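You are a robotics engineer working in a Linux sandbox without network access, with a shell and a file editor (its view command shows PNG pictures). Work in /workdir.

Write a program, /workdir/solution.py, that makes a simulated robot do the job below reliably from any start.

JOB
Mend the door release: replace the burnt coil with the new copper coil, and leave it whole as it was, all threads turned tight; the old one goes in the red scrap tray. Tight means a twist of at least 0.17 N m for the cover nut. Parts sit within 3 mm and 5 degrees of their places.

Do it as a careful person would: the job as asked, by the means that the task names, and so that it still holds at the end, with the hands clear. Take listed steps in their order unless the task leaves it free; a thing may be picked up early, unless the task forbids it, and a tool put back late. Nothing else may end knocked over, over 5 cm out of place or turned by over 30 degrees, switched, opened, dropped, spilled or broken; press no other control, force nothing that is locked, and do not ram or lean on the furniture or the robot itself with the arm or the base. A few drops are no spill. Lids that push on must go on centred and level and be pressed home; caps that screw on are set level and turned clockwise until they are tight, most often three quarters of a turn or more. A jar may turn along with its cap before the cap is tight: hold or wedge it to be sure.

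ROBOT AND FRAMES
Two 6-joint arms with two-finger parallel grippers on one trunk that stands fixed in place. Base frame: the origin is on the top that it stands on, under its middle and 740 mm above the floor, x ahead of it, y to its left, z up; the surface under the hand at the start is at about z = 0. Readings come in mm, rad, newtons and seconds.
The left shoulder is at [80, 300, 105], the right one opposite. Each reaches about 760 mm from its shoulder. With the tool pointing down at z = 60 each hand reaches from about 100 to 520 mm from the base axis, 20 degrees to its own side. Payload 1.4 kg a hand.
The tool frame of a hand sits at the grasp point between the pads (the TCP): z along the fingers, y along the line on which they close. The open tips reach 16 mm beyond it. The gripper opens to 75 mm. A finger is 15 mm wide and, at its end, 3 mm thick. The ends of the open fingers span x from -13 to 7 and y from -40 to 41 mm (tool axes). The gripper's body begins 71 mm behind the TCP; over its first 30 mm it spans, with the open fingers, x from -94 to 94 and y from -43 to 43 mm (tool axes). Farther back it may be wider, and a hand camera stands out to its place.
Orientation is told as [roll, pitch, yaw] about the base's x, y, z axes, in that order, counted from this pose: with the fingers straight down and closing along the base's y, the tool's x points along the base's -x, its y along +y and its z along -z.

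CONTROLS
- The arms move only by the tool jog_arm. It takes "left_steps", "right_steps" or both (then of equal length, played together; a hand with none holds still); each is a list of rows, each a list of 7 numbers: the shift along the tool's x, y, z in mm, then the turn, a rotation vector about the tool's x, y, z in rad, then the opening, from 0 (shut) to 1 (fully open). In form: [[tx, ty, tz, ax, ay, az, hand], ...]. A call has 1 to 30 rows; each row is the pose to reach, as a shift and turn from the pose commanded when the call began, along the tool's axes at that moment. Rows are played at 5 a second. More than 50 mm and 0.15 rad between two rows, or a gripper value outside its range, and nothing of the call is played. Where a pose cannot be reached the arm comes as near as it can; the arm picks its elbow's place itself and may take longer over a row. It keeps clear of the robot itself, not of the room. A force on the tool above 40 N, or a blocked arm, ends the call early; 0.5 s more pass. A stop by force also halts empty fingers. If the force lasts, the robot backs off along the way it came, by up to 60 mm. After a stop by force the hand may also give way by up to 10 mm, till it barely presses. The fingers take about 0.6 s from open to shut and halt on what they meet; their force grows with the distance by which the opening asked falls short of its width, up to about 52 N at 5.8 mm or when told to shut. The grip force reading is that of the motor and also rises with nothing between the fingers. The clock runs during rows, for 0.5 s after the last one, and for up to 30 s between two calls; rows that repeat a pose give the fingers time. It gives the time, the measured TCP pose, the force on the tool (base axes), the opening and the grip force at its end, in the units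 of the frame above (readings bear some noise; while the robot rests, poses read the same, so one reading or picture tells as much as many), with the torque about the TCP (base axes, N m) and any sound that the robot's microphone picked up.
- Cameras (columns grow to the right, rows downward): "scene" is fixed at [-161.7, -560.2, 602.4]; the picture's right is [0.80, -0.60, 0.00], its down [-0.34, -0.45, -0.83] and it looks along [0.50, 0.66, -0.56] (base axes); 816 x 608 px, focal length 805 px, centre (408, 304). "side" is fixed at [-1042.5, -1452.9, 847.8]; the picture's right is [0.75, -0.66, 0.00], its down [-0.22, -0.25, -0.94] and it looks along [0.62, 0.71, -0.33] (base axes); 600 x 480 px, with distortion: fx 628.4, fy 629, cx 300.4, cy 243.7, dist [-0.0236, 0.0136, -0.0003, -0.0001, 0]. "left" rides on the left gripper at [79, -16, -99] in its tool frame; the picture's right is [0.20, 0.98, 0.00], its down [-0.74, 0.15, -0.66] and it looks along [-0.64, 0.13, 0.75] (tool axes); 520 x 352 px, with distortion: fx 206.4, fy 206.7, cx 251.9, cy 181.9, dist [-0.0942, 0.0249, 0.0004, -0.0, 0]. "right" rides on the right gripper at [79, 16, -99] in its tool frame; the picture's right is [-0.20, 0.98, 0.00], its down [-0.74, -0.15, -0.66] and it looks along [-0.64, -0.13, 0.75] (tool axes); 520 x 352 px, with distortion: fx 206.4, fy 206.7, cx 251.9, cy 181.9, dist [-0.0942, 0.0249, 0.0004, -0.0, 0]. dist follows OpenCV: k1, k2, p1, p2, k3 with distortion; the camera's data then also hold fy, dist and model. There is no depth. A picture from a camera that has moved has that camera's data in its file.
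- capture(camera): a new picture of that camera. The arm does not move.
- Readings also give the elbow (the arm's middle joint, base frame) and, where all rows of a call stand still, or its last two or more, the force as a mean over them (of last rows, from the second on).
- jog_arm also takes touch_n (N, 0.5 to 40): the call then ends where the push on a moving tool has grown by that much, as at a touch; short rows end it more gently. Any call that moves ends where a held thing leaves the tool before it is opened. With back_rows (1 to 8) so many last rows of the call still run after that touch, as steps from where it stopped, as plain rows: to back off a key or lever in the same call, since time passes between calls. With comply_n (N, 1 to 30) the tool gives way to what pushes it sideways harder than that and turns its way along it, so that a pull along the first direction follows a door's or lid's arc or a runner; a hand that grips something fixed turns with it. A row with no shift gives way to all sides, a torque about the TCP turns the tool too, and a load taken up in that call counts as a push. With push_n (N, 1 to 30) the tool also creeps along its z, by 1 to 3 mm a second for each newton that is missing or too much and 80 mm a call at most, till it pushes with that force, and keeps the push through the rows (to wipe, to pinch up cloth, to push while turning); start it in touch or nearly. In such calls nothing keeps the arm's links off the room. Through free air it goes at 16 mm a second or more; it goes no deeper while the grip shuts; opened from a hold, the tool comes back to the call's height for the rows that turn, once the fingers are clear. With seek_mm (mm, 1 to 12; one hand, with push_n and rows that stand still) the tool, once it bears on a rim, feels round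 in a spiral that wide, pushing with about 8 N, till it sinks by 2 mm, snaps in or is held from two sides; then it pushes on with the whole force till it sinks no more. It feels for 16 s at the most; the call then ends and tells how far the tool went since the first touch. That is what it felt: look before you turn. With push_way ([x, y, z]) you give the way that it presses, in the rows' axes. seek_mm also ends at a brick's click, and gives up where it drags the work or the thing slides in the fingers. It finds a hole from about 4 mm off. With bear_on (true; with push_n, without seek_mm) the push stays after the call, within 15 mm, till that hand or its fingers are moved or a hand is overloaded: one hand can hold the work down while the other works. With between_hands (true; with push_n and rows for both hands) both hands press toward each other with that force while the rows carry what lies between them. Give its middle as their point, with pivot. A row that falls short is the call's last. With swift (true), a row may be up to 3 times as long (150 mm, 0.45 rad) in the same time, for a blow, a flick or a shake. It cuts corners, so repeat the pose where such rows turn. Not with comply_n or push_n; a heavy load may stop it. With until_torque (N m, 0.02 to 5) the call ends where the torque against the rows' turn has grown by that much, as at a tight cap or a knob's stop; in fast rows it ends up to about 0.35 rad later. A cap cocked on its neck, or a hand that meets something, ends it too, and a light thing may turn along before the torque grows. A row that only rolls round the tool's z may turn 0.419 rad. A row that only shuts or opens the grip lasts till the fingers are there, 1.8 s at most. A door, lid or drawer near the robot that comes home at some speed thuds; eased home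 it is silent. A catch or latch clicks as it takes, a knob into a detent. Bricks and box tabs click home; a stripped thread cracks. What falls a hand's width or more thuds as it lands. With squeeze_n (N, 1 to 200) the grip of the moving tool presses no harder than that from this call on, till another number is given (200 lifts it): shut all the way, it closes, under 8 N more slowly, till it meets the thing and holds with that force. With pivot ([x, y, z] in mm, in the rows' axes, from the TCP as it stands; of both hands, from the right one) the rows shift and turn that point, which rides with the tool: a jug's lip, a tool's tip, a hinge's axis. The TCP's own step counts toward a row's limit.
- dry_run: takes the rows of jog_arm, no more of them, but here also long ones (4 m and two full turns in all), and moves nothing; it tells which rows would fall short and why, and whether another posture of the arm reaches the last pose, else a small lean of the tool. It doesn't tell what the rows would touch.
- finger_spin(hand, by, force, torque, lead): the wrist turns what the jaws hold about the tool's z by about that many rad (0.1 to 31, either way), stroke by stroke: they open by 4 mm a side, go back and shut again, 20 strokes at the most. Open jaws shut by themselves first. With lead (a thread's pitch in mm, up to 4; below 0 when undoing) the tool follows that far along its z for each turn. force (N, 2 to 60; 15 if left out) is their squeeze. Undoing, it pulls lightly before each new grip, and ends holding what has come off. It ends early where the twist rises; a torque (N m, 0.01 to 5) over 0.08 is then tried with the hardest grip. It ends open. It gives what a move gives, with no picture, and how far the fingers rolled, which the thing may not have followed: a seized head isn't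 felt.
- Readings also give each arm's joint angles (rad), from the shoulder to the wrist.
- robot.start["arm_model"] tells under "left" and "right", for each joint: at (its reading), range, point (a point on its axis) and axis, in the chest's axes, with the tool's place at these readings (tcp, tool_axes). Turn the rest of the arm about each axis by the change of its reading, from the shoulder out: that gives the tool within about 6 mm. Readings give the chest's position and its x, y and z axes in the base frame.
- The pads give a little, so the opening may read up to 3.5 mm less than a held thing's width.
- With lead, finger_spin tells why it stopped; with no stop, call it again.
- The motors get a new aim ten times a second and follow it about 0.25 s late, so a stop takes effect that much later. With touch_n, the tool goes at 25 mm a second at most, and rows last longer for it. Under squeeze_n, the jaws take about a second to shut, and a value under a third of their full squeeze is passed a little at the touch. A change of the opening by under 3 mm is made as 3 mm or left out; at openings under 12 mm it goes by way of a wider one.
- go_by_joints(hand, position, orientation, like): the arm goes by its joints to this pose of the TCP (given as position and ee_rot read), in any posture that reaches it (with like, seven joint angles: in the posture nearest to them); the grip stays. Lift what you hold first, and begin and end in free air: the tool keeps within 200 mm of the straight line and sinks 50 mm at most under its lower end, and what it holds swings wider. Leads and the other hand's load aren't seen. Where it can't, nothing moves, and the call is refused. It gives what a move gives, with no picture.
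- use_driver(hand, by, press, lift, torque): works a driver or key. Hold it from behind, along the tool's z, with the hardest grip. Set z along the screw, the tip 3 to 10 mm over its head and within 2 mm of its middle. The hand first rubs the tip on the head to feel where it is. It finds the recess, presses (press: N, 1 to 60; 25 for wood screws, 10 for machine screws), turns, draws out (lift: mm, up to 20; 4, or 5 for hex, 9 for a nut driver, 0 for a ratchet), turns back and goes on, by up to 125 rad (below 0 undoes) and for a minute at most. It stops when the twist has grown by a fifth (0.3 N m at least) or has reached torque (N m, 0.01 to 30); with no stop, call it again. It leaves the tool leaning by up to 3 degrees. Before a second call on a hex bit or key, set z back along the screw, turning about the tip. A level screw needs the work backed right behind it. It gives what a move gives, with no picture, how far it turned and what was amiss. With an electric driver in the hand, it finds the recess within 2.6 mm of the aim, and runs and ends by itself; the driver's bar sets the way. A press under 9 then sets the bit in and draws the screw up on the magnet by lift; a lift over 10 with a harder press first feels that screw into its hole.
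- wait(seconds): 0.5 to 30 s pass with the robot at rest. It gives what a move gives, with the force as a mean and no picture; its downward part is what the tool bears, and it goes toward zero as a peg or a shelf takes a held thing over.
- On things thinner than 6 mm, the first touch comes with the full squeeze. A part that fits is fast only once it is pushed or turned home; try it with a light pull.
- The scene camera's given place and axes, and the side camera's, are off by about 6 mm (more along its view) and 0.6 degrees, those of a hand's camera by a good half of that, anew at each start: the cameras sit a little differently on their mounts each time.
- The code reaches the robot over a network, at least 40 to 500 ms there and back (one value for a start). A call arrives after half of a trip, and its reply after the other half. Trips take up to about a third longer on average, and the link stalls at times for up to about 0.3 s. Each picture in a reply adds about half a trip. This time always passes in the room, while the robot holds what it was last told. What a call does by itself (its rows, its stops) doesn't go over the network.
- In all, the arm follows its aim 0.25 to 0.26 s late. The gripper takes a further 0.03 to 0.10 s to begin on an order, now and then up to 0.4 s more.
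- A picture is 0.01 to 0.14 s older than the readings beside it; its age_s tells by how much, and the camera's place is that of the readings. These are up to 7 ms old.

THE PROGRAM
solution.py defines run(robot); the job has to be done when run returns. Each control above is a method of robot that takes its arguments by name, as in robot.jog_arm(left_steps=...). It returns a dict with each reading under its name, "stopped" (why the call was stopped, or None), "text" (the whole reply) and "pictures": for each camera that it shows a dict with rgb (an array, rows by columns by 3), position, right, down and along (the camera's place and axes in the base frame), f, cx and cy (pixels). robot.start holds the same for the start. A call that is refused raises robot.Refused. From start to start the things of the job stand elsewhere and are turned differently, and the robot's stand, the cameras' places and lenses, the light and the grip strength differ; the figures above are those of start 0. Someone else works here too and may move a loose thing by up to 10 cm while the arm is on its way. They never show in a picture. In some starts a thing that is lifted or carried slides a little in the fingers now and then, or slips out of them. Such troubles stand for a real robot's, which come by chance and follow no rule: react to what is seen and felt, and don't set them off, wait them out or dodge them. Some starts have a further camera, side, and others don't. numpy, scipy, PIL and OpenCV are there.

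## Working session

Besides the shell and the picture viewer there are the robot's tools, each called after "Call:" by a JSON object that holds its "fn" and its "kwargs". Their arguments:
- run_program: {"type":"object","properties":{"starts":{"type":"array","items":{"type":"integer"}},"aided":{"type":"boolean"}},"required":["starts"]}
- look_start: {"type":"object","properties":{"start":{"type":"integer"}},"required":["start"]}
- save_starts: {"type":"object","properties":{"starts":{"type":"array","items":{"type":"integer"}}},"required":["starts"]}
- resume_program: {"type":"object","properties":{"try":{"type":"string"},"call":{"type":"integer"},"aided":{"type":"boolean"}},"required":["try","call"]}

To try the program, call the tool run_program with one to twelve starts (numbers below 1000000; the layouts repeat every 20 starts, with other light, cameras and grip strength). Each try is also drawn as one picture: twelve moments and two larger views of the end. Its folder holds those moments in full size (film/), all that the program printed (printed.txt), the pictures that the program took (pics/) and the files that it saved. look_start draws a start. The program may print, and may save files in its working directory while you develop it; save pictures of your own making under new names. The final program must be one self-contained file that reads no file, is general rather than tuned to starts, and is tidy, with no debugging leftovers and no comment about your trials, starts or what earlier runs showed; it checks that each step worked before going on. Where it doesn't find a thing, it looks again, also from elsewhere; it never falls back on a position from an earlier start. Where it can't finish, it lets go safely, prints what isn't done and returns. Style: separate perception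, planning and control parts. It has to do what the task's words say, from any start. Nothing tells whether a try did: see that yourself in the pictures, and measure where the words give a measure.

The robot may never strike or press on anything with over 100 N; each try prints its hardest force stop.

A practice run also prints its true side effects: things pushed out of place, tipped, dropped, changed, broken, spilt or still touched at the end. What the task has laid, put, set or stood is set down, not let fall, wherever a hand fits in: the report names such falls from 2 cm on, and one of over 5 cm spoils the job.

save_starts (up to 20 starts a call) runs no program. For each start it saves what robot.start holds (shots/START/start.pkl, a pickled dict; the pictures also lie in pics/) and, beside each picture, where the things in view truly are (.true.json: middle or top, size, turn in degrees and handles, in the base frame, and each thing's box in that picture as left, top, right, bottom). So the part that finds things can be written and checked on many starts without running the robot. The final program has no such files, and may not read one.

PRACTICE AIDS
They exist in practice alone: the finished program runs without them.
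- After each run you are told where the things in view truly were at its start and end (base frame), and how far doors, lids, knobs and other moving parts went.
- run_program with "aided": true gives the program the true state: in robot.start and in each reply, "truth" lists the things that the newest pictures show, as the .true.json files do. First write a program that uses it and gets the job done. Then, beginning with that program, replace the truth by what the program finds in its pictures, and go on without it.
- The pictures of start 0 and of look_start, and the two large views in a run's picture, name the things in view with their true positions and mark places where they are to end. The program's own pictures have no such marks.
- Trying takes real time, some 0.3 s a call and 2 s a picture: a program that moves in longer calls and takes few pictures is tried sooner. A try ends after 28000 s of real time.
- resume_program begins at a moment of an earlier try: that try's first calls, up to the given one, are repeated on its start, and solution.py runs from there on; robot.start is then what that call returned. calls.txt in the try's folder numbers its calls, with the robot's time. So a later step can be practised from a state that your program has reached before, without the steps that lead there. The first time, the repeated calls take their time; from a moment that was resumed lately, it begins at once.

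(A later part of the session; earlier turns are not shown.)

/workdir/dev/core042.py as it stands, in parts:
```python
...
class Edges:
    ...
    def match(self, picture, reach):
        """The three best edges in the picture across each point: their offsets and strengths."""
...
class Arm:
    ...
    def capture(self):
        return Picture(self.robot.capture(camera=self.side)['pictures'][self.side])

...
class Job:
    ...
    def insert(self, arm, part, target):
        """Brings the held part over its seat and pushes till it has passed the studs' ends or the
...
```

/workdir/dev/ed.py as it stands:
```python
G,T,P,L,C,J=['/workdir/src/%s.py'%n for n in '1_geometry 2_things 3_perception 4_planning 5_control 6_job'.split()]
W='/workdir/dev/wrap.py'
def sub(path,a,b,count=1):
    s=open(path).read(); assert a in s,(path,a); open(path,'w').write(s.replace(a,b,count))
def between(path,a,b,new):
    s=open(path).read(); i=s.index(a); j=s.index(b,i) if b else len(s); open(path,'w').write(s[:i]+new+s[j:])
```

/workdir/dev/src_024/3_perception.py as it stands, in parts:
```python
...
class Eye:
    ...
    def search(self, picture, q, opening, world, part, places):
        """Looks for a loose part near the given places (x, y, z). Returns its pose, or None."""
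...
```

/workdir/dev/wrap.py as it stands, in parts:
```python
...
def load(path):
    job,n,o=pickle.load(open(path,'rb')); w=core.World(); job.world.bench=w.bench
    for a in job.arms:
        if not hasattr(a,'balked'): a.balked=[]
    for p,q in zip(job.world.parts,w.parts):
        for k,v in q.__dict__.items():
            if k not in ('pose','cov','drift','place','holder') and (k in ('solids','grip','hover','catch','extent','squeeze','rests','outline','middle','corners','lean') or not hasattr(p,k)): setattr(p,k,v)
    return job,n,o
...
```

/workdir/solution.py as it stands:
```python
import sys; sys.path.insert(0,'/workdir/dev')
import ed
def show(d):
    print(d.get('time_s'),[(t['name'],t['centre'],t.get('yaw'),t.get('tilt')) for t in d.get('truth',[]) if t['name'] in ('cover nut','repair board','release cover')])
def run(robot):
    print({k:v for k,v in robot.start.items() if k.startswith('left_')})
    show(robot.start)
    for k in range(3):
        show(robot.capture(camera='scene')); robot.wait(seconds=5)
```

Call:
{"fn": "resume_program", "kwargs": {"try": "042_start425", "call": 214, "aided": true}}

```text
start 425: the program ran to its end; ended at 603 s after 6 calls; force stops 0; side effects: release cover is still touched; picture: runs/043_start425/film.png
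truly, at the start (base frame, mm): copper coil middle [452.0, 192.0, 22.0], turned -179.0 degrees; release cover middle [335.0, 10.0, 41.0], turned -90.0 degrees; cover nut middle [335.0, 42.0, 70.0], turned -90.0 degrees; cover nut middle [335.0, -22.0, 70.0], turned -90.0 degrees; red scrap tray top [355.0, -265.0, 12.0], turned -90.0 degrees; red scrap tray middle [355.0, -265.0, 22.0], turned -90.0 degrees; orange t-shirt middle [617.0, 433.0, 44.0], its own corners (two of the hem, then the upper outer ends) [[523.0, 425.0, 4.0], [627.0, 452.0, 2.0], [536.0, 304.0, 12.0], [548.0, 492.0, 1.0]], the middle of its top edge [727.0, 401.0, 4.0], 12% lying open; yellow duster middle [617.0, -422.0, 21.0], its own corners [[702.0, -378.0, 1.0], [663.0, -466.0, 1.0], [667.0, -451.0, 3.0], [561.0, -332.0, 1.0]], 22% lying open; release body middle [335.0, -20.0, 40.0], turned -90.0 degrees; repair board middle [355.0, 0.0, 8.0], turned -90.0 degrees; release leaflet middle [626.0, 48.0, 133.0], turned -88.0 degrees
truly, at the end (base frame, mm): copper coil middle [455.0, 193.0, 24.0], turned -179.0 degrees; coil retainer middle [337.0, 11.0, 54.0], turned -91.0 degrees; release cover middle [445.0, 75.0, 31.0], turned -90.0 degrees; cover nut middle [341.0, 129.0, 9.0], turned 41.0 degrees; cover nut middle [421.0, -18.0, 17.0], turned 63.0 degrees; burnt coil middle [337.0, 12.0, 35.0], turned -91.0 degrees; red scrap tray top [355.0, -263.0, 12.0], turned -90.0 degrees; repair board middle [357.0, 2.0, 9.0], turned -90.0 degrees; release body middle [337.0, -18.0, 41.0], turned -91.0 degrees; release leaflet middle [626.0, 48.0, 133.0], turned -88.0 degrees; red scrap tray middle [355.0, -263.0, 22.0], turned -90.0 degrees; orange t-shirt middle [617.0, 433.0, 44.0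], its own corners (two of the hem, then the upper outer ends) [[523.0, 425.0, 4.0], [627.0, 452.0, 2.0], [536.0, 304.0, 12.0], [548.0, 492.0, 1.0]], the middle of its top edge [727.0, 401.0, 4.0], 12% lying open; yellow duster middle [617.0, -422.0, 21.0], its own corners [[702.0, -378.0, 1.0], [663.0, -466.0, 1.0], [667.0, -451.0, 3.0], [561.0, -332.0, 1.0]], 22% lying open
{'left_position': [437.2, 74.5, 40.0], 'left_ee_rot': [0.012, -0.073, -1.494], 'left_contact_force': [9.6, -5.7, 7.3], 'left_ft_torque': [-0.08, 0.33, -0.06], 'left_grip_width': 53.8, 'left_grasp_force': 25.3, 'left_joint angles': [0.599, 0.757, 0.0, 1.108, 1.222, 1.522, -0.894], 'left_elbow': [226.1, 186.9, 296.8]}
585.8 [('release cover', [442.0, 76.0, 29.0], -90.0, 0), ('cover nut', [338.0, 126.0, 10.0], 64.0, 0), ('cover nut', [419.0, -19.0, 16.0], 63.0, 0), ('repair board', [355.0, 0.0, 8.0], -90.0, 0)]
None [('release cover', [442.0, 76.0, 29.0], -90.0, 0), ('cover nut', [338.0, 126.0, 10.0], 64.0, 0), ('cover nut', [419.0, -19.0, 16.0], 63.0, 0), ('repair board', [355.0, 0.0, 8.0], -90.0, 0)]
None [('release cover', [442.0, 75.0, 30.0], -90.0, 1), ('cover nut', [335.0, 125.0, 9.0], 58.0, 5), ('cover nut', [417.0, -20.0, 16.0], 63.0, 0), ('repair board', [353.0, -1.0, 8.0], -90.0, 0)]
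None [('release cover', [444.0, 75.0, 31.0], -90.0, 2), ('cover nut', [338.0, 128.0, 9.0], 50.0, 5), ('cover nut', [419.0, -18.0, 17.0], 63.0, 0), ('repair board', [355.0, 2.0, 9.0], -90.0, 0)]
```

```bash
cd /workdir && grep -n -i -B2 -A12 "nut" src/2_things.py | sed -n 1,120p; cat > dev/solution_peek.py <<'E'
import sys; sys.path.insert(0,'/workdir/dev')
import ed
def show(d,r=None):
    print(r and (r['time_s'],r['left_position'],r['left_contact_force']),[(t['name'][:9],t['centre'],t.get('yaw'),t.get('tilt')) for t in d.get('truth',[]) if t['name'] in ('cover nut','repair board','release cover')])
def run(robot):
    show(robot.start,robot.start)
    print([t for t in robot.start['truth'] if t['name']=='cover nut'])
    for k in range(7):
        r=robot.jog_arm(left_steps=[[0,0,3,0,0,0,0]]*3); show(robot.capture(camera='scene'),r)
E
cp dev/solution_peek.py solution.py
```

```text
15-# The ways in which parts can lie, each told by the part's own direction that then points up.
16-UPRIGHT, ON_SIDE, ON_END, UPSIDE_DOWN = BOX_RESTS = np.array([UP, ACROSS, [1, 0, 0], -UP])
17:NUT_RESTS = np.array([[0, np.sin(angle), np.cos(angle)] for angle in np.radians([0, 53, 84, 180])])
18-LEANING = np.array([[0.45, 0, 0.893], [0, 0.45, 0.893]])
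19-
20-
21-class Solid:
22-    """A convex body between a lower and an upper outline, with points along its edges.
23-
24-    `trust` weighs its edges in a fit; below zero, it also voids the edges that border on it.
25-    """
26-
27-    def __init__(self, lower, upper, z0, z1, colour, frame=None, smooth=False, step=2.5, trust=1.0):
28-        frame = np.eye(4) if frame is None else frame
29-        count = len(lower)
--
123-
124-
125:def nut_solids():
126:    """A cover nut's head, the crown on it, the collar under it and the bore in that."""
127-    return [cylinder(0, 0, 11.8, (5.3, 14.5), BLACK), cylinder(0, 0, 8, (14.5, 16), BLACK, trust=0),
128-            cylinder(0, 0, 7.4, (0, 5.3), BLACK),
129-            cylinder(0, 0, 3, (-0.02, 1), (8, 8, 8), sides=16, trust=2)]
130-
131-
132-def cover_solids():
133-    """The cover's shell, the shade in its open underside and the holes for the studs."""
134-    return [box((-54, 54), (-27, 27), (0, 42), CREAM), box((-51, 51), (-24, 24), (-0.02, 1), SHADE),
135-            *holes(3.8, 42)]
136-
137-
138-def coil_solids(winding, bobbin):
--
300-            return level(0, y, height, LENGTHWISE)
301-
302:        def nut(y):
303:            return Part('cover nut', nut_solids(), NUT_RESTS, 19.5, squeeze=200, seat=seat(62, y),
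304-                        catch=10, turns=(0.0, np.pi / 2, np.pi), is_round=True)
305-
306-        def coil(name, winding, bobbin):
307-            return Part(name, coil_solids(winding, bobbin), BOX_RESTS, 28, seat=seat(20), catch=7.5,
308-                        turns=(0.0, np.pi))
309-
310-        self.bench = bench_solids()
311:        self.nuts = [nut(STUD_Y), nut(-STUD_Y)]
312-        self.cover = Part('cover', cover_solids(), BOX_RESTS, 32, lean=0.79, poise=6, seat=seat(20),
313-                          catch=14, hover=31)
314-        self.bar = Part('retainer bar', [box((-41, 41), (-8, 8), (0, 9), BLUE)] + holes(3.6, 9),
315-                        (UPRIGHT, ON_SIDE), 20, seat=seat(48), catch=24)
316-        self.burnt = coil('burnt coil', (46, 42, 40), BROWN)
317-        self.coil = coil('new coil', COPPER, WHITE)
318-        self.tray = Part('scrap tray', tray_solids())
319-        self.cover.beneath, self.bar.beneath = self.bar, self.coil
320:        self.parts = self.nuts + [self.cover, self.bar, self.burnt, self.coil, self.tray]
321:        for part in self.nuts + [self.cover, self.bar, self.burnt]:
322-            part.mount()
323-
324-    def standing(self, *besides):
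325-        """The parts whose place on the bench is known."""
326-        return [part for part in self.parts
327-                if part.place in ('mounted', 'loose') and part not in besides]
328-
329-    def astray(self, *besides):
330-        """The parts that have been lost sight of."""
331-        return [part for part in self.parts
332-                if part.place == 'unknown' and part.pose is not None and part not in besides]
333-
```

Call:
{"fn": "resume_program", "kwargs": {"try": "042_start425", "call": 212, "aided": true}}

```text
start 425: the program ran to its end; ended at 593 s after 14 calls; force stops 0; side effects: release cover is still touched; picture: runs/044_start425/film.png
truly, at the start (base frame, mm): copper coil middle [452.0, 192.0, 22.0], turned -179.0 degrees; release cover middle [335.0, 10.0, 41.0], turned -90.0 degrees; cover nut middle [335.0, 42.0, 70.0], turned -90.0 degrees; cover nut middle [335.0, -22.0, 70.0], turned -90.0 degrees; red scrap tray top [355.0, -265.0, 12.0], turned -90.0 degrees; red scrap tray middle [355.0, -265.0, 22.0], turned -90.0 degrees; orange t-shirt middle [617.0, 433.0, 44.0], its own corners (two of the hem, then the upper outer ends) [[523.0, 425.0, 4.0], [627.0, 452.0, 2.0], [536.0, 304.0, 12.0], [548.0, 492.0, 1.0]], the middle of its top edge [727.0, 401.0, 4.0], 12% lying open; yellow duster middle [617.0, -422.0, 21.0], its own corners [[702.0, -378.0, 1.0], [663.0, -466.0, 1.0], [667.0, -451.0, 3.0], [561.0, -332.0, 1.0]], 22% lying open; release body middle [335.0, -20.0, 40.0], turned -90.0 degrees; repair board middle [355.0, 0.0, 8.0], turned -90.0 degrees; release leaflet middle [626.0, 48.0, 133.0], turned -88.0 degrees
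truly, at the end (base frame, mm): copper coil middle [452.0, 192.0, 22.0], turned -179.0 degrees; coil retainer middle [335.0, 10.0, 53.0], turned -90.0 degrees; release cover middle [442.0, 77.0, 29.0], turned -90.0 degrees; cover nut middle [337.0, 126.0, 16.0], turned 63.0 degrees; cover nut middle [419.0, -19.0, 16.0], turned 63.0 degrees; burnt coil middle [335.0, 10.0, 34.0], turned -90.0 degrees; red scrap tray top [355.0, -265.0, 12.0], turned -90.0 degrees; repair board middle [355.0, 0.0, 8.0], turned -90.0 degrees; release body middle [335.0, -20.0, 40.0], turned -90.0 degrees; release leaflet middle [626.0, 48.0, 133.0], turned -88.0 degrees; red scrap tray middle [355.0, -265.0, 22.0], turned -90.0 degrees; orange t-shirt middle [617.0, 433.0, 44.0], its own corners (two of the hem, then the upper outer ends) [[523.0, 425.0, 4.0], [627.0, 452.0, 2.0], [536.0, 304.0, 12.0], [548.0, 492.0, 1.0]], the middle of its top edge [727.0, 401.0, 4.0], 12% lying open; yellow duster middle [617.0, -422.0, 21.0], its own corners [[702.0, -378.0, 1.0], [663.0, -466.0, 1.0], [667.0, -451.0, 3.0], [561.0, -332.0, 1.0]], 22% lying open
(583.7, [437.4, 74.7, 48.0], [3.5, -2.2, 1.2]) [('release c', [442.0, 77.0, 37.0], -91.0, 1), ('cover nut', [336.0, 125.0, 16.0], 65.0, 0), ('cover nut', [419.0, -19.0, 16.0], 63.0, 0), ('repair bo', [355.0, 0.0, 8.0], -90.0, 0)]
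[{'name': 'cover nut', 'centre': [336.0, 125.0, 16.0], 'size': [23.0, 23.0, 16.0], 'yaw': 65.0, 'tilt': 0, 'foot_top_z': [8.0, 24.0]}, {'name': 'cover nut', 'centre': [419.0, -19.0, 16.0], 'size': [23.0, 23.0, 16.0], 'yaw': 63.0, 'tilt': 0, 'foot_top_z': [8.0, 24.0]}]
(584.9, [437.2, 74.8, 44.7], [3.8, -2.6, 2.1]) [('release c', [442.0, 76.0, 33.0], -91.0, 1), ('cover nut', [336.0, 125.0, 16.0], 65.0, 0), ('cover nut', [419.0, -19.0, 16.0], 63.0, 0), ('repair bo', [355.0, 0.0, 8.0], -90.0, 0)]
(586.3, [436.9, 74.8, 40.8], [2.7, -2.0, 0.8]) [('release c', [441.0, 77.0, 30.0], -91.0, 1), ('cover nut', [336.0, 125.0, 16.0], 65.0, 0), ('cover nut', [419.0, -19.0, 16.0], 63.0, 0), ('repair bo', [355.0, 0.0, 8.0], -90.0, 0)]
(587.6, [437.0, 74.8, 40.6], [4.9, -2.2, 2.6]) [('release c', [441.0, 77.0, 30.0], -91.0, 1), ('cover nut', [336.0, 125.0, 16.0], 65.0, 0), ('cover nut', [419.0, -19.0, 16.0], 63.0, 0), ('repair bo', [355.0, 0.0, 8.0], -90.0, 0)]
(589.0, [436.9, 74.5, 40.3], [4.9, -2.2, 3.5]) [('release c', [441.0, 77.0, 30.0], -91.0, 0), ('cover nut', [336.0, 125.0, 16.0], 65.0, 0), ('cover nut', [419.0, -19.0, 16.0], 63.0, 0), ('repair bo', [355.0, 0.0, 8.0], -90.0, 0)]
(590.4, [437.2, 74.5, 39.8], [6.1, -3.2, 6.7]) [('release c', [442.0, 77.0, 29.0], -90.0, 0), ('cover nut', [337.0, 126.0, 16.0], 63.0, 0), ('cover nut', [419.0, -19.0, 16.0], 63.0, 0), ('repair bo', [355.0, 0.0, 8.0], -90.0, 0)]
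(591.7, [437.2, 74.5, 39.6], [9.6, -4.0, 8.5]) [('release c', [442.0, 77.0, 29.0], -90.0, 0), ('cover nut', [337.0, 126.0, 16.0], 63.0, 0), ('cover nut', [419.0, -19.0, 16.0], 63.0, 0), ('repair bo', [355.0, 0.0, 8.0], -90.0, 0)]
(593.1, [437.2, 74.4, 39.5], [8.7, -5.5, 7.8]) [('release c', [442.0, 77.0, 29.0], -90.0, 0), ('cover nut', [337.0, 126.0, 16.0], 63.0, 0), ('cover nut', [419.0, -19.0, 16.0], 63.0, 0), ('repair bo', [355.0, 0.0, 8.0], -90.0, 0)]
```

```bash
cd /workdir && cp dev/core.py solution.py && ls runs | tail -5 && cat runs/044_start425/printed.txt | cut -c1-260 | tail -9
```

```text
042_start436
042_start438
042_start439
043_start425
044_start425
(583.7, [437.4, 74.7, 48.0], [3.5, -2.2, 1.2]) [('release c', [442.0, 77.0, 37.0], -91.0, 1), ('cover nut', [336.0, 125.0, 16.0], 65.0, 0), ('cover nut', [419.0, -19.0, 16.0], 63.0, 0), ('repair bo', [355.0, 0.0, 8.0], -90.0, 0)]
[{'name': 'cover nut', 'centre': [336.0, 125.0, 16.0], 'size': [23.0, 23.0, 16.0], 'yaw': 65.0, 'tilt': 0, 'foot_top_z': [8.0, 24.0]}, {'name': 'cover nut', 'centre': [419.0, -19.0, 16.0], 'size': [23.0, 23.0, 16.0], 'yaw': 63.0, 'tilt': 0, 'foot_top_z': [8.0,
(584.9, [437.2, 74.8, 44.7], [3.8, -2.6, 2.1]) [('release c', [442.0, 76.0, 33.0], -91.0, 1), ('cover nut', [336.0, 125.0, 16.0], 65.0, 0), ('cover nut', [419.0, -19.0, 16.0], 63.0, 0), ('repair bo', [355.0, 0.0, 8.0], -90.0, 0)]
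(586.3, [436.9, 74.8, 40.8], [2.7, -2.0, 0.8]) [('release c', [441.0, 77.0, 30.0], -91.0, 1), ('cover nut', [336.0, 125.0, 16.0], 65.0, 0), ('cover nut', [419.0, -19.0, 16.0], 63.0, 0), ('repair bo', [355.0, 0.0, 8.0], -90.0, 0)]
(587.6, [437.0, 74.8, 40.6], [4.9, -2.2, 2.6]) [('release c', [441.0, 77.0, 30.0], -91.0, 1), ('cover nut', [336.0, 125.0, 16.0], 65.0, 0), ('cover nut', [419.0, -19.0, 16.0], 63.0, 0), ('repair bo', [355.0, 0.0, 8.0], -90.0, 0)]
(589.0, [436.9, 74.5, 40.3], [4.9, -2.2, 3.5]) [('release c', [441.0, 77.0, 30.0], -91.0, 0), ('cover nut', [336.0, 125.0, 16.0], 65.0, 0), ('cover nut', [419.0, -19.0, 16.0], 63.0, 0), ('repair bo', [355.0, 0.0, 8.0], -90.0, 0)]
(590.4, [437.2, 74.5, 39.8], [6.1, -3.2, 6.7]) [('release c', [442.0, 77.0, 29.0], -90.0, 0), ('cover nut', [337.0, 126.0, 16.0], 63.0, 0), ('cover nut', [419.0, -19.0, 16.0], 63.0, 0), ('repair bo', [355.0, 0.0, 8.0], -90.0, 0)]
(591.7, [437.2, 74.5, 39.6], [9.6, -4.0, 8.5]) [('release c', [442.0, 77.0, 29.0], -90.0, 0), ('cover nut', [337.0, 126.0, 16.0], 63.0, 0), ('cover nut', [419.0, -19.0, 16.0], 63.0, 0), ('repair bo', [355.0, 0.0, 8.0], -90.0, 0)]
(593.1, [437.2, 74.4, 39.5], [8.7, -5.5, 7.8]) [('release c', [442.0, 77.0, 29.0], -90.0, 0), ('cover nut', [337.0, 126.0, 16.0], 63.0, 0), ('cover nut', [419.0, -19.0, 16.0], 63.0, 0), ('repair bo', [355.0, 0.0, 8.0], -90.0, 0)]
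```

```bash
cd /workdir && sed -n 1,14p src/2_things.py; du -sh runs; for p in $(ls runs | cut -c1-3 | sort -u); do echo -n "$p:$(ls -d runs/${p}_* | wc -l):$(ls runs/${p}_*/look_*.pkl 2>/dev/null | wc -l) "; done; nproc
```

```text
# ------------------------------------------------------------------------------------------------
# Models of the things
# ------------------------------------------------------------------------------------------------

GREEN, BOARD, CREAM, WHITE = (98, 130, 106), (200, 195, 180), (205, 196, 172), (215, 208, 195)
SLATE, STEEL, BLACK, BROWN = (68, 69, 72), (140, 140, 132), (52, 50, 50), (90, 66, 50)
GOLD, COPPER, BLUE, RED = (215, 160, 50), (178, 88, 36), (64, 102, 176), (166, 52, 50)
SHADE = (136, 130, 119)

BOARD_TOP, BOARD_X, BOARD_Y = 8.0, (-115.0, 153.8), (-360.0, 339.2)
TRAY_FLOOR = 4.0
STUD_Y, STUD_TOP, PITCH = 32.0, 72.0, 1.0
LENGTHWISE = -np.pi / 2

11G	runs
002:1:0 003:1:0 004:8:0 005:1:0 006:1:0 007:1:0 008:1:0 009:1:0 010:1:0 011:1:0 012:1:0 013:1:0 014:1:0 015:1:0 016:1:0 017:1:0 018:1:0 019:1:0 020:1:0 021:1:6 022:1:192 023:4:24 024:12:1764 025:6:1135 026:12:2225 027:12:0 028:1:67 029:12:2157 030:2:0 031:12:1917 032:12:2405 033:1:0 034:12:0 035:12:0 036:2:153 037:12:2260 038:10:849 039:1:19 040:1:30 041:1:14 042:12:0 043:1:0 044:1:0 2
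```

```bash
cd /workdir && cat > dev/t90.py <<'E'
import sys,glob,pickle,os; sys.path.insert(0,'/workdir/dev')
import numpy as np
class Dummy:
    def __init__(s,*a,**k): pass
    def __setstate__(s,st): pass
class U(pickle.Unpickler):
    def find_class(s,m,n):
        return Dummy if m.startswith('core') else super().find_class(m,n)
out={}
for r in sorted(glob.glob('runs/0*')):
    L=sorted(glob.glob(r+'/look_*.pkl'))
    if len(L)<40: continue
    seq=[]
    for f in L:
        try: d=U(open(f,'rb')).load()
        except Exception as e: continue
        if d['truth'] is None or d['origin'] is None: continue
        seq.append((int(f[-8:-4]),[(t['name'],tuple(t['centre']),t['yaw'],t['tilt']) for t in d['truth'] if t['name'] in('cover nut','repair board','copper coil','release cover','coil retainer')],d['origin'],[(s[0]) for s in d['states']]))
    out[os.path.basename(r)]=seq
pickle.dump(out,open('dev/truthseq.pkl','wb')); print(len(out))
E
time python3 dev/t90.py
cat > dev/t91.py <<'E'
import pickle,numpy as np
D=pickle.load(open('dev/truthseq.pkl','rb')); eps=[]
for r,seq in D.items():
    open_=[]
    for n,T,o,st in seq:
        for name,c,y,t in T:
            if name!='cover nut': continue
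            p=np.array(c)-o
            if p[2]>17 or t>6: continue
            e=[e for e in open_ if np.linalg.norm(e['last'][:2]-p[:2])<4.5]
            if e: e=e[0]
            else: e=dict(run=r,first=p,obs=[]); open_.append(e)
            e['last']=p; e['obs'].append((n,tuple(p.astype(int)),y,t))
    eps+=open_
tot=0
for e in eps:
    O=e['obs'][2:-1]
    if len(O)<12: continue
    tot+=1; ch=[(b[0],tuple(int(v) for v in np.subtract(b[1],a[1])),b[2]-a[2]) for a,b in zip(O,O[1:]) if a[1:]!=b[1:]]
    big=[c for c in ch if abs(c[2])>=2 or c[1][2]]
    e['n']=len(ch); e['big']=len(big); e['O']=O; e['ch']=ch
    print(e['run'],tuple(int(v) for v in O[0][1]),'yaw',O[0][2],'obs',len(O),'changes',len(ch),ch[:5])
E
python3 dev/t91.py | sort -k2,3 | awk '{print}' | cut -c1-190 > dev/hops.txt; wc -l dev/hops.txt; grep -c "changes 0" dev/hops.txt; grep -v "changes 0" dev/hops.txt | head -70
```

```text
91
170 dev/hops.txt
124
029_start136 (-1, 101, 16) yaw 64.0 obs 141 changes 1 [(181, (0, 0, 0), -3.0)]
031_start148 (-1, 103, 16) yaw 98.0 obs 46 changes 1 [(163, (0, 1, 0), 0.0)]
032_start192 (-57, 101, 16) yaw 91.0 obs 115 changes 1 [(423, (1, -2, 0), 1.0)]
029_start139 (-78, -28, 16) yaw 97.0 obs 51 changes 1 [(351, (-2, -1, 1), 0.0)]
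031_start147 (-78, -32, 16) yaw 89.0 obs 163 changes 1 [(402, (0, 0, 0), -1.0)]
029_start132 (-79, -43, 16) yaw 124.0 obs 74 changes 1 [(399, (2, 3, 0), 0.0)]
031_start172 (-79, -7, 16) yaw 120.0 obs 81 changes 1 [(116, (0, 1, 0), 0.0)]
032_start196 (-80, -29, 16) yaw 96.0 obs 115 changes 1 [(431, (0, 0, 1), 0.0)]
036_start236 (-80, -30, 16) yaw 94.0 obs 36 changes 2 [(240, (0, -1, 0), 0.0), (270, (0, 1, 0), 0.0)]
032_start199 (-81, -27, 16) yaw 63.0 obs 141 changes 1 [(273, (1, 0, 0), 0.0)]
026_start72 (-81, -29, 16) yaw 122.0 obs 172 changes 3 [(298, (1, 0, 0), 0.0), (363, (-1, 0, 0), 0.0), (459, (1, 0, 0), 0.0)]
026_start54 (-82, -29, 16) yaw 65.0 obs 136 changes 1 [(560, (0, 1, 0), 0.0)]
038_start418 (-82, 28, 16) yaw 148.0 obs 31 changes 30 [(155, (0, 1, 0), 9.0), (162, (1, 0, 0), 8.0), (169, (-1, 1, 0), 9.0), (176, (0, -1, 0), -352.0), (183, (2, -2, 0), 8.0)]
029_start136 (-83, -33, 16) yaw 94.0 obs 100 changes 2 [(373, (0, 0, 0), 0.0), (377, (-1, 1, 0), -10.0)]
024_start30 (0, 101, 16) yaw 91.0 obs 112 changes 2 [(149, (-1, 0, 0), 0.0), (297, (1, 0, 0), 0.0)]
037_start236 (0, 102, 16) yaw 64.0 obs 83 changes 1 [(344, (0, 4, 0), 0.0)]
031_start161 (0, 103, 16) yaw 121.0 obs 139 changes 2 [(325, (1, 0, 0), -1.0), (328, (-1, 0, 0), 0.0)]
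026_start72 (0, 113, 16) yaw 87.0 obs 84 changes 2 [(134, (0, -1, 0), 0.0), (148, (0, 1, 0), 0.0)]
038_start410 (0, 99, 16) yaw -122.0 obs 14 changes 13 [(232, (4, -1, 0), 5.0), (239, (0, 0, 0), 7.0), (246, (0, 0, 0), 6.0), (253, (0, -1, 0), 8.0), (260, (0, 1, 0), 6.0)]
029_start139 (1, 101, 16) yaw 65.0 obs 100 changes 29 [(333, (2, 1, -7), -1.0), (343, (0, 0, -1), 0.0), (351, (-2, -1, 1), 0.0), (353, (2, 1, 0), -4.0), (356, (-3, -1, 0), -6.0)]
026_start59 (1, 102, 16) yaw 63.0 obs 100 changes 2 [(420, (1, -2, 0), -17.0), (423, (0, 0, 0), 0.0)]
038_start416 (1, 102, 16) yaw -141.0 obs 26 changes 25 [(237, (-2, 1, 0), 8.0), (244, (0, 0, 0), 9.0), (251, (4, -1, 0), 7.0), (258, (-4, -1, 0), 9.0), (265, (-2, 0, 0), 8.0)]
026_start54 (1, 103, 16) yaw 92.0 obs 117 changes 1 [(431, (3, 0, 0), 1.0)]
038_start400 (1, 113, 16) yaw 61.0 obs 13 changes 12 [(111, (-3, -2, 0), 8.0), (118, (2, 2, 0), 9.0), (125, (-2, 1, 0), 9.0), (139, (3, -3, 0), 18.0), (146, (-1, 2, 0), 8.0)]
037_start313 (127, -26, 16) yaw 66.0 obs 47 changes 3 [(305, (0, 0, 0), 0.0), (352, (0, -1, 0), 0.0), (390, (0, 0, 0), 0.0)]
038_start419 (2, 101, 16) yaw 90.0 obs 23 changes 22 [(134, (1, 0, 0), 8.0), (141, (1, -1, 0), 7.0), (148, (1, 1, 0), 9.0), (155, (-1, -1, 0), 8.0), (162, (-1, 1, 0), 10.0)]
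036_start236 (2, 103, 16) yaw 64.0 obs 51 changes 1 [(197, (0, 0, 0), -3.0)]
037_start305 (2, 103, 16) yaw 62.0 obs 96 changes 29 [(322, (2, 1, -6), -1.0), (332, (0, 0, -2), 0.0), (337, (-4, 1, 1), -15.0), (342, (3, 2, 0), -33.0), (345, (3, 2, 0), -23.0)]
026_start60 (3, 103, 16) yaw 62.0 obs 171 changes 1 [(556, (2, -3, 0), -2.0)]
032_start196 (3, 103, 16) yaw 65.0 obs 131 changes 2 [(388, (2, 1, -6), -1.0), (431, (0, 1, -2), 0.0)]
032_start199 (3, 104, 16) yaw 67.0 obs 129 changes 1 [(471, (1, 0, 0), 0.0)]
032_start161 (52, -123, 16) yaw 68.0 obs 32 changes 2 [(244, (0, 1, 0), 0.0), (260, (0, -1, 0), 0.0)]
025_start44 (58, -106, 16) yaw 52.0 obs 146 changes 3 [(376, (0, -1, 0), 0.0), (435, (0, -1, 0), 0.0), (496, (0, -1, 0), 0.0)]
026_start64 (71, -28, 16) yaw 96.0 obs 132 changes 2 [(234, (0, 1, 0), 0.0), (579, (2, 1, 0), -45.0)]
031_start158 (82, -26, 16) yaw 98.0 obs 131 changes 1 [(534, (3, 3, 0), -1.0)]
032_start185 (82, -28, 16) yaw 60.0 obs 189 changes 1 [(515, (1, -1, 0), 1.0)]
037_start302 (82, -29, 16) yaw 124.0 obs 206 changes 3 [(245, (0, 1, 0), 0.0), (328, (0, -1, 0), 0.0), (385, (0, 1, 0), 0.0)]
032_start143 (82, -31, 16) yaw 90.0 obs 111 changes 1 [(366, (1, -1, 0), -1.0)]
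032_start162 (83, -26, 16) yaw 125.0 obs 97 changes 1 [(443, (-1, 0, 0), 0.0)]
032_start142 (83, -28, 16) yaw 124.0 obs 158 changes 2 [(430, (2, -1, 0), 3.0), (550, (-1, 0, 0), 0.0)]
029_start121 (84, -28, 16) yaw 66.0 obs 121 changes 2 [(423, (0, 1, 0), 0.0), (510, (0, -1, 0), 0.0)]
038_start418 (84, 29, 16) yaw -118.0 obs 22 changes 21 [(232, (1, -2, 0), 9.0), (239, (-1, 3, 0), 10.0), (246, (-2, 0, 0), 8.0), (274, (3, -2, 0), 35.0), (281, (0, 0, 0), 8.0)]
025_start51 (85, -28, 16) yaw 93.0 obs 99 changes 1 [(464, (-3, -2, 0), -44.0)]
038_start410 (85, 26, 16) yaw 118.0 obs 18 changes 17 [(134, (0, 0, 0), 9.0), (141, (0, 2, 0), 8.0), (148, (0, 1, 0), 9.0), (155, (-3, -1, 0), 8.0), (162, (1, -2, 0), 10.0)]
038_start416 (85, 27, 16) yaw 99.0 obs 13 changes 12 [(139, (-2, -1, 0), 7.0), (146, (1, 2, 0), 9.0), (153, (0, -4, 0), 8.0), (160, (0, 2, 0), 8.0), (167, (0, -3, 0), 9.0)]
026_start60 (87, -24, 16) yaw 60.0 obs 195 changes 1 [(691, (-1, 0, 0), 0.0)]
real	0m22.554s
user	0m2.734s
sys	0m3.285s
```

```bash
cd /workdir && python3 - <<'E'
import re,collections
C=collections.Counter();H=collections.Counter()
for l in open('dev/hops.txt'):
    m=re.match(r'(\S+) \((-?\d+), (-?\d+), (-?\d+)\) yaw (-?[\d.]+) obs (\d+) changes (\d+)',l)
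    if m[1].startswith('038'): continue
    x,y,yaw=int(m[2]),int(m[3]),float(m[5])
    loc='A' if abs(x)<8 and 95<y<120 else 'B+' if abs(x-83)<14 and abs(y+28)<12 else 'B-' if abs(x+80)<8 and abs(y+28)<20 else 'other'
    k=(loc,int(round((yaw-3)/30)*30+3)); C[k]+=1; H[k]+=bool(re.search(r', -[67]\)',l[l.index('changes'):]))
for k in sorted(C): print(k,C[k],H[k])
E
cat > dev/solution_peek.py <<'E'
import sys; sys.path.insert(0,'/workdir/dev')
import ed, numpy as np
def state(d): return [(t['centre'],t.get('yaw'),t.get('tilt')) for t in d.get('truth',[]) if t['name']=='cover nut']
def run(robot):
    last=state(robot.start); print(last); rng=np.random.default_rng(1)
    for k in range(90):
        depth=rng.uniform(13,26); n=int(rng.integers(3,7))
        r=robot.jog_arm(left_steps=[[0,0,depth*(i+1)/n,0,0,0,0] for i in range(n)]+[[0,0,depth,0,0,0,0]]*2)
        a=state(r); F=r['left_contact_force'][2]
        r=robot.jog_arm(left_steps=[[0,0,-depth/2,0,0,0,0],[0,0,-depth,0,0,0,0]])
        s=state(robot.capture(camera='scene'))
        if s!=last or k<3: print(k,'depth %.0f rows %d F %.1f'%(depth,n,F),a,s,flush=True)
        last=s
        if min(t[0][2] for t in s)<14: break
    print('end',k)
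E
cp dev/solution_peek.py solution.py
```

```text
('A', -87) 7 0
('A', 63) 14 3
('A', 93) 27 0
('A', 123) 5 0
('B+', 33) 1 0
('B+', 63) 14 0
('B+', 93) 13 0
('B+', 123) 10 0
('B-', 33) 1 0
('B-', 63) 13 0
('B-', 93) 10 0
('B-', 123) 6 0
('other', -147) 1 0
('other', 33) 7 0
('other', 63) 14 0
('other', 93) 7 0
('other', 123) 12 0
```

Call:
{"fn": "resume_program", "kwargs": {"try": "042_start425", "call": 212, "aided": true}}

```text
start 425: the program ran to its end; ended at 861 s after 270 calls; force stops 0; side effects: release cover is still touched; picture: runs/045_start425/film.png
truly, at the start (base frame, mm): copper coil middle [452.0, 192.0, 22.0], turned -179.0 degrees; release cover middle [335.0, 10.0, 41.0], turned -90.0 degrees; cover nut middle [335.0, 42.0, 70.0], turned -90.0 degrees; cover nut middle [335.0, -22.0, 70.0], turned -90.0 degrees; red scrap tray top [355.0, -265.0, 12.0], turned -90.0 degrees; red scrap tray middle [355.0, -265.0, 22.0], turned -90.0 degrees; orange t-shirt middle [617.0, 433.0, 44.0], its own corners (two of the hem, then the upper outer ends) [[523.0, 425.0, 4.0], [627.0, 452.0, 2.0], [536.0, 304.0, 12.0], [548.0, 492.0, 1.0]], the middle of its top edge [727.0, 401.0, 4.0], 12% lying open; yellow duster middle [617.0, -422.0, 21.0], its own corners [[702.0, -378.0, 1.0], [663.0, -466.0, 1.0], [667.0, -451.0, 3.0], [561.0, -332.0, 1.0]], 22% lying open; release body middle [335.0, -20.0, 40.0], turned -90.0 degrees; repair board middle [355.0, 0.0, 8.0], turned -90.0 degrees; release leaflet middle [626.0, 48.0, 133.0], turned -88.0 degrees
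truly, at the end (base frame, mm): copper coil middle [452.0, 192.0, 22.0], turned -179.0 degrees; coil retainer middle [335.0, 10.0, 53.0], turned -90.0 degrees; release cover middle [443.0, 75.0, 32.0], turned -90.0 degrees; cover nut middle [338.0, 126.0, 16.0], turned 61.0 degrees; cover nut middle [419.0, -19.0, 16.0], turned 63.0 degrees; burnt coil middle [335.0, 10.0, 34.0], turned -90.0 degrees; red scrap tray top [355.0, -265.0, 12.0], turned -90.0 degrees; repair board middle [355.0, 0.0, 8.0], turned -90.0 degrees; release body middle [335.0, -20.0, 40.0], turned -90.0 degrees; release leaflet middle [626.0, 48.0, 133.0], turned -88.0 degrees; red scrap tray middle [355.0, -265.0, 22.0], turned -90.0 degrees; orange t-shirt middle [617.0, 433.0, 44.0], its own corners (two of the hem, then the upper outer ends) [[523.0, 425.0, 4.0], [627.0, 452.0, 2.0], [536.0, 304.0, 12.0], [548.0, 492.0, 1.0]], the middle of its top edge [727.0, 401.0, 4.0], 12% lying open; yellow duster middle [617.0, -422.0, 21.0], its own corners [[702.0, -378.0, 1.0], [663.0, -466.0, 1.0], [667.0, -451.0, 3.0], [561.0, -332.0, 1.0]], 22% lying open
[([336.0, 125.0, 16.0], 65.0, 0), ([419.0, -19.0, 16.0], 63.0, 0)]
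0 depth 20 rows 6 F 9.7 [([336.0, 125.0, 16.0], 65.0, 0), ([419.0, -19.0, 16.0], 63.0, 0)] [([336.0, 125.0, 16.0], 65.0, 0), ([419.0, -19.0, 16.0], 63.0, 0)]
1 depth 15 rows 6 F 6.4 [([336.0, 125.0, 16.0], 65.0, 0), ([419.0, -19.0, 16.0], 63.0, 0)] [([336.0, 125.0, 16.0], 65.0, 0), ([419.0, -19.0, 16.0], 63.0, 0)]
2 depth 25 rows 3 F 9.3 [([336.0, 125.0, 16.0], 65.0, 0), ([419.0, -19.0, 16.0], 63.0, 0)] [([336.0, 125.0, 16.0], 65.0, 0), ([419.0, -19.0, 16.0], 63.0, 0)]
14 depth 17 rows 4 F 5.1 [([336.0, 125.0, 16.0], 65.0, 0), ([419.0, -19.0, 16.0], 63.0, 0)] [([337.0, 126.0, 16.0], 63.0, 0), ([419.0, -19.0, 16.0], 63.0, 0)]
57 depth 24 rows 3 F 8.9 [([337.0, 126.0, 16.0], 63.0, 0), ([419.0, -19.0, 16.0], 63.0, 0)] [([338.0, 126.0, 16.0], 61.0, 0), ([419.0, -19.0, 16.0], 63.0, 0)]
end 89
```

```bash
cd /workdir && cp dev/core.py solution.py && head -c 1500 dev/t80.py; echo; echo ---; head -c 1500 dev/t71.py; echo ---; ls runs/0{29,31,32,37}_*/ck_04.pkl | sed 's/.*start//; s/\/.*//' | awk '{printf "%d ",$1%20}'; sed -n 175,296p src/2_things.py
```

```text
import sys,glob,pickle,os,re; import numpy as np
sys.path.insert(0,'/workdir/dev'); import wrap,core
for r in sorted(glob.glob('runs/0[2-3]*')):
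    tr=r+'/trace.txt'
    if not os.path.exists(tr): continue
    ck={int(a):int(b) for a,b in re.findall(r'CHECKPOINT step (\d+) call (\d+)',open(tr).read())}
    if 9 not in ck or 10 not in ck: continue
    fs={int(f[-8:-4]):f for f in glob.glob(r+'/look_*.pkl')}
    def at(n):
        k=max([m for m in fs if m<=n],default=None)
        if k is None: return None
        try: s=pickle.load(open(fs[k],'rb'))
        except Exception as e: return None
        if not s['truth']: return None
        o=s['origin']
        return [(tuple((np.array(t['centre'])-o).astype(int).tolist()),int(t['yaw'])) for t in s['truth'] if t['name']=='cover nut'],s
    a,b=at(ck[9]),at(ck[10])
    if a and b:
        H=b[1]['eye'].hand(b[1]['q'])
        print(r[5:],'handyaw %4.0f'%np.degrees(core.heading(H)),b[0],'SUNK' if any(n[0][2]<14 and abs(n[0][0])<110 for n in b[0]) else '')

---
import re,glob,numpy as np,collections
D=collections.defaultdict(list)
for r in sorted(glob.glob('runs/02[4-9]_*')+glob.glob('runs/03*')):
    try: L=open(r+'/trace.txt').read().split('\n')
    except: continue
    cur=None
    for l in L:
        m=re.match(r'\[(\d+)\] > pick  (\w+) (\w+) \((.*?)\)\((.*?)\) ([\d.]+)',l)
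        if m: cur=(m.group(2),float(m.group(6)),m.group(5))
        m=re.match(r"\[(\d+)\]\s+jog_arm \w+ 4 \{'squeeze_n': (\d+)\} t \S+ w ([\d.]+)",l)
        if m and cur:
            D[(cur[0].rstrip('AB'),round(cur[1]))].append((float(m.group(3)),r[5:],m.group(1))); cur=None
for k in sorted(D):
    v=np.array([x[0] for x in D[k]]); med=np.median(v)
    print(k,len(v),'pct',np.percentile(v,[5,50,95]).round(1),'odd',[(x) for x in D[k] if abs(x[0]-med)>0.9][:7])
---
1 2 4 5 11 12 13 14 15 16 18 19 1 2 3 7 8 11 12 14 18 1 2 12 2 3 11 12 1 2 1 2 5 12 16 19 7 16 1 2 4 5 9 10 12 13 17 18     """A loose thing: its shape, how to handle it, and where it is believed to be.

    `rests` are the ways it can lie, `grip` is the height of the grasp point, `lean` how far a hand
    has room to lean at it, `poise` how far its weight lies above its middle, and `catch` how far
    above its seat it stands when it misses the studs or the pocket. `pose` is in the bench frame,
    or in the hand frame while `holder` has it.
    """

    def __init__(self, name, solids, rests=(UPRIGHT,), grip=0.0, squeeze=28, lean=0.62, poise=0.0,
                 seat=None, catch=0.0, hover=None, turns=(0.0,), is_round=False):
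        self.name, self.solids, self.rests, self.poise = name, solids, rests, poise
        self.grip, self.squeeze, self.lean = grip, squeeze, lean
        self.seat, self.catch, self.turns, self.is_round = seat, catch, turns, is_round
        self.hover = catch + 3.5 if hover is None else hover
        self.corners = np.vstack([solid.corners for solid in solids])
        self.extent = np.ptp(self.corners, axis=0)
        self.middle = np.array([0, 0, self.extent[2] / 2])
        footprint = grid(*(spaced(-half, half, 9) for half in self.extent[:2] / 2))
        self.outline = np.vstack([np.c_[footprint, np.full(len(footprint), height)]
                                  for height in (0, self.extent[2])])
        self.shroud = box(*np.transpose(self.middle + np.outer([-1, 1], self.extent / 2 + 3)), BLACK,
                          trust=-1)
        self.pose, self.cov, self.drift = None, None, None
        self.place, self.holder = 'unknown', None
        self.beneath, self.misfits = None, 0
        self.forget_failures()

    @property
    def centre(self):
        return transform(self.pose, self.middle)

    def width(self, grip):
        """Its width between the jaws of a hand at `grip` in its own frame."""
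        return self.extent[np.abs(grip[:3, 1]).argmax()]

    def faces(self, up):
        """Its rests and their like round its own z; if it is round, those toward `up`."""
        yaws = [np.arctan2(-up[0], up[1])] if self.is_round else [0, np.pi]
        return [rotation([0, 0, yaw]) @ rest for rest in self.rests for yaw in yaws]

    def stature(self, face):
        """The height of its weight when it lies with `face` up."""
        return ((self.middle + self.poise * UP - self.corners) @ face).max()

    def falls_to(self, up):
        """The face that is up once it has been let go with its own direction `up` upward."""
        return max(self.faces(up), key=lambda face: face @ up / self.stature(face))

    def turned(self, frame, face, way):
        """A pose of it, turned about its middle till its own direction `face` points along `way`."""
        axes = rotation(aligning(frame[:3, :3] @ face, way)) @ frame[:3, :3]
        return pose(transform(frame, self.middle) - axes @ self.middle, axes)

    def squared(self, frame):
        """Its pose in a hand once the jaws have squared and centred it."""
        if self.is_round:
            frame = frame @ level(yaw=np.arctan2(-frame[1, 0], frame[1, 1]))
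        face = max([*np.eye(3), *-np.eye(3)], key=lambda normal: normal @ frame[1, :3])
        return level(y=-transform(frame, self.middle)[1]) @ self.turned(frame, face, ACROSS)

    def lowered(self, frame, floor):
        return raised(frame, floor - transform(frame, self.corners)[:, 2].min())

    def resting(self, frame, floor):
        """The pose into which it falls from `frame` on to the height `floor`."""
        return self.lowered(self.turned(frame, self.falls_to(frame[2, :3]), UP), floor)

    def attitudes(self, rests):
        """Its poses, at all headings, when it lies at the origin in one of these ways."""
        frames = []
        for rest in rests:
            frame = self.lowered(self.turned(level(*-self.middle), rest, UP), 0)
            spans, flat = np.abs(frame[:3, :3]) @ self.extent, abs(rest[2]) > 0.99
            yaws = spaced(0, np.pi if flat else 2 * np.pi, 12 / np.hypot(*spans[:2]))[1:]
            frames += [level(yaw=yaw) @ frame for yaw in ([0.0] if flat and self.is_round else yaws)]
        return frames

    def looseness(self, frame, flat):
        """The covariance of its points being a mm off `frame`: any way, or only sliding if `flat`."""
        spans, free = np.abs(frame[:3, :3]) @ self.extent, float(not flat)
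        turns = np.array([free, free, 1]) / (np.sqrt(spans @ spans - spans ** 2) / 2)
        into = adjoint(pose(self.middle, frame[:3, :3].T))
        return into @ variance(1, 1, free, *turns) @ into.T

    def same_way_round(self, frame):
        """A pose of it or the one half a turn round that looks alike, whichever is nearer its last."""
        last = frame if self.pose is None else self.pose
        return frame if last[:3, 0] @ frame[:3, 0] >= 0 else frame @ level(yaw=np.pi)

    def believe(self, place, frame, cov, drift, holder=None):
        """Sets where it is, how well that is known, and how much that loosens between looks."""
        self.place, self.pose, self.cov, self.drift, self.holder = place, frame, cov, drift, holder

    def lay(self, frame, flat=True, doubt=1.5):
        """Notes it as lying loose, either `flat` on a face or propped up."""
        looseness = self.looseness(frame, flat)
        self.believe('loose', frame, looseness * doubt ** 2, looseness * 0.1)

    def lose(self, frame):
        self.believe('unknown', frame, None, None)

    def refute(self):
        """Notes that it does not lie as it was believed to."""
        self.refuted.append(self.pose)
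        self.lose(self.pose)

    def refutals(self, frame):
        """How often it has turned out not to lie about like this."""
        return sum(np.linalg.norm(transform(other - frame, self.middle)) < 8
                   and other[:3, 2] @ frame[:3, 2] > 0.9 for other in self.refuted)

    def forget_failures(self):
        self.failed_grips, self.refuted, self.drags = [], [], 0

    def mount(self, height=0.0):
        rise = 0.5 if self.is_round else 0.0
        self.believe('mounted', raised(self.seat, height), variance(0.4, 0.4, rise, 0, 0, 0.004),
                     variance(0.03, 0.03, rise, 0, 0, 0))


class World:
    """All the things of the job."""
```

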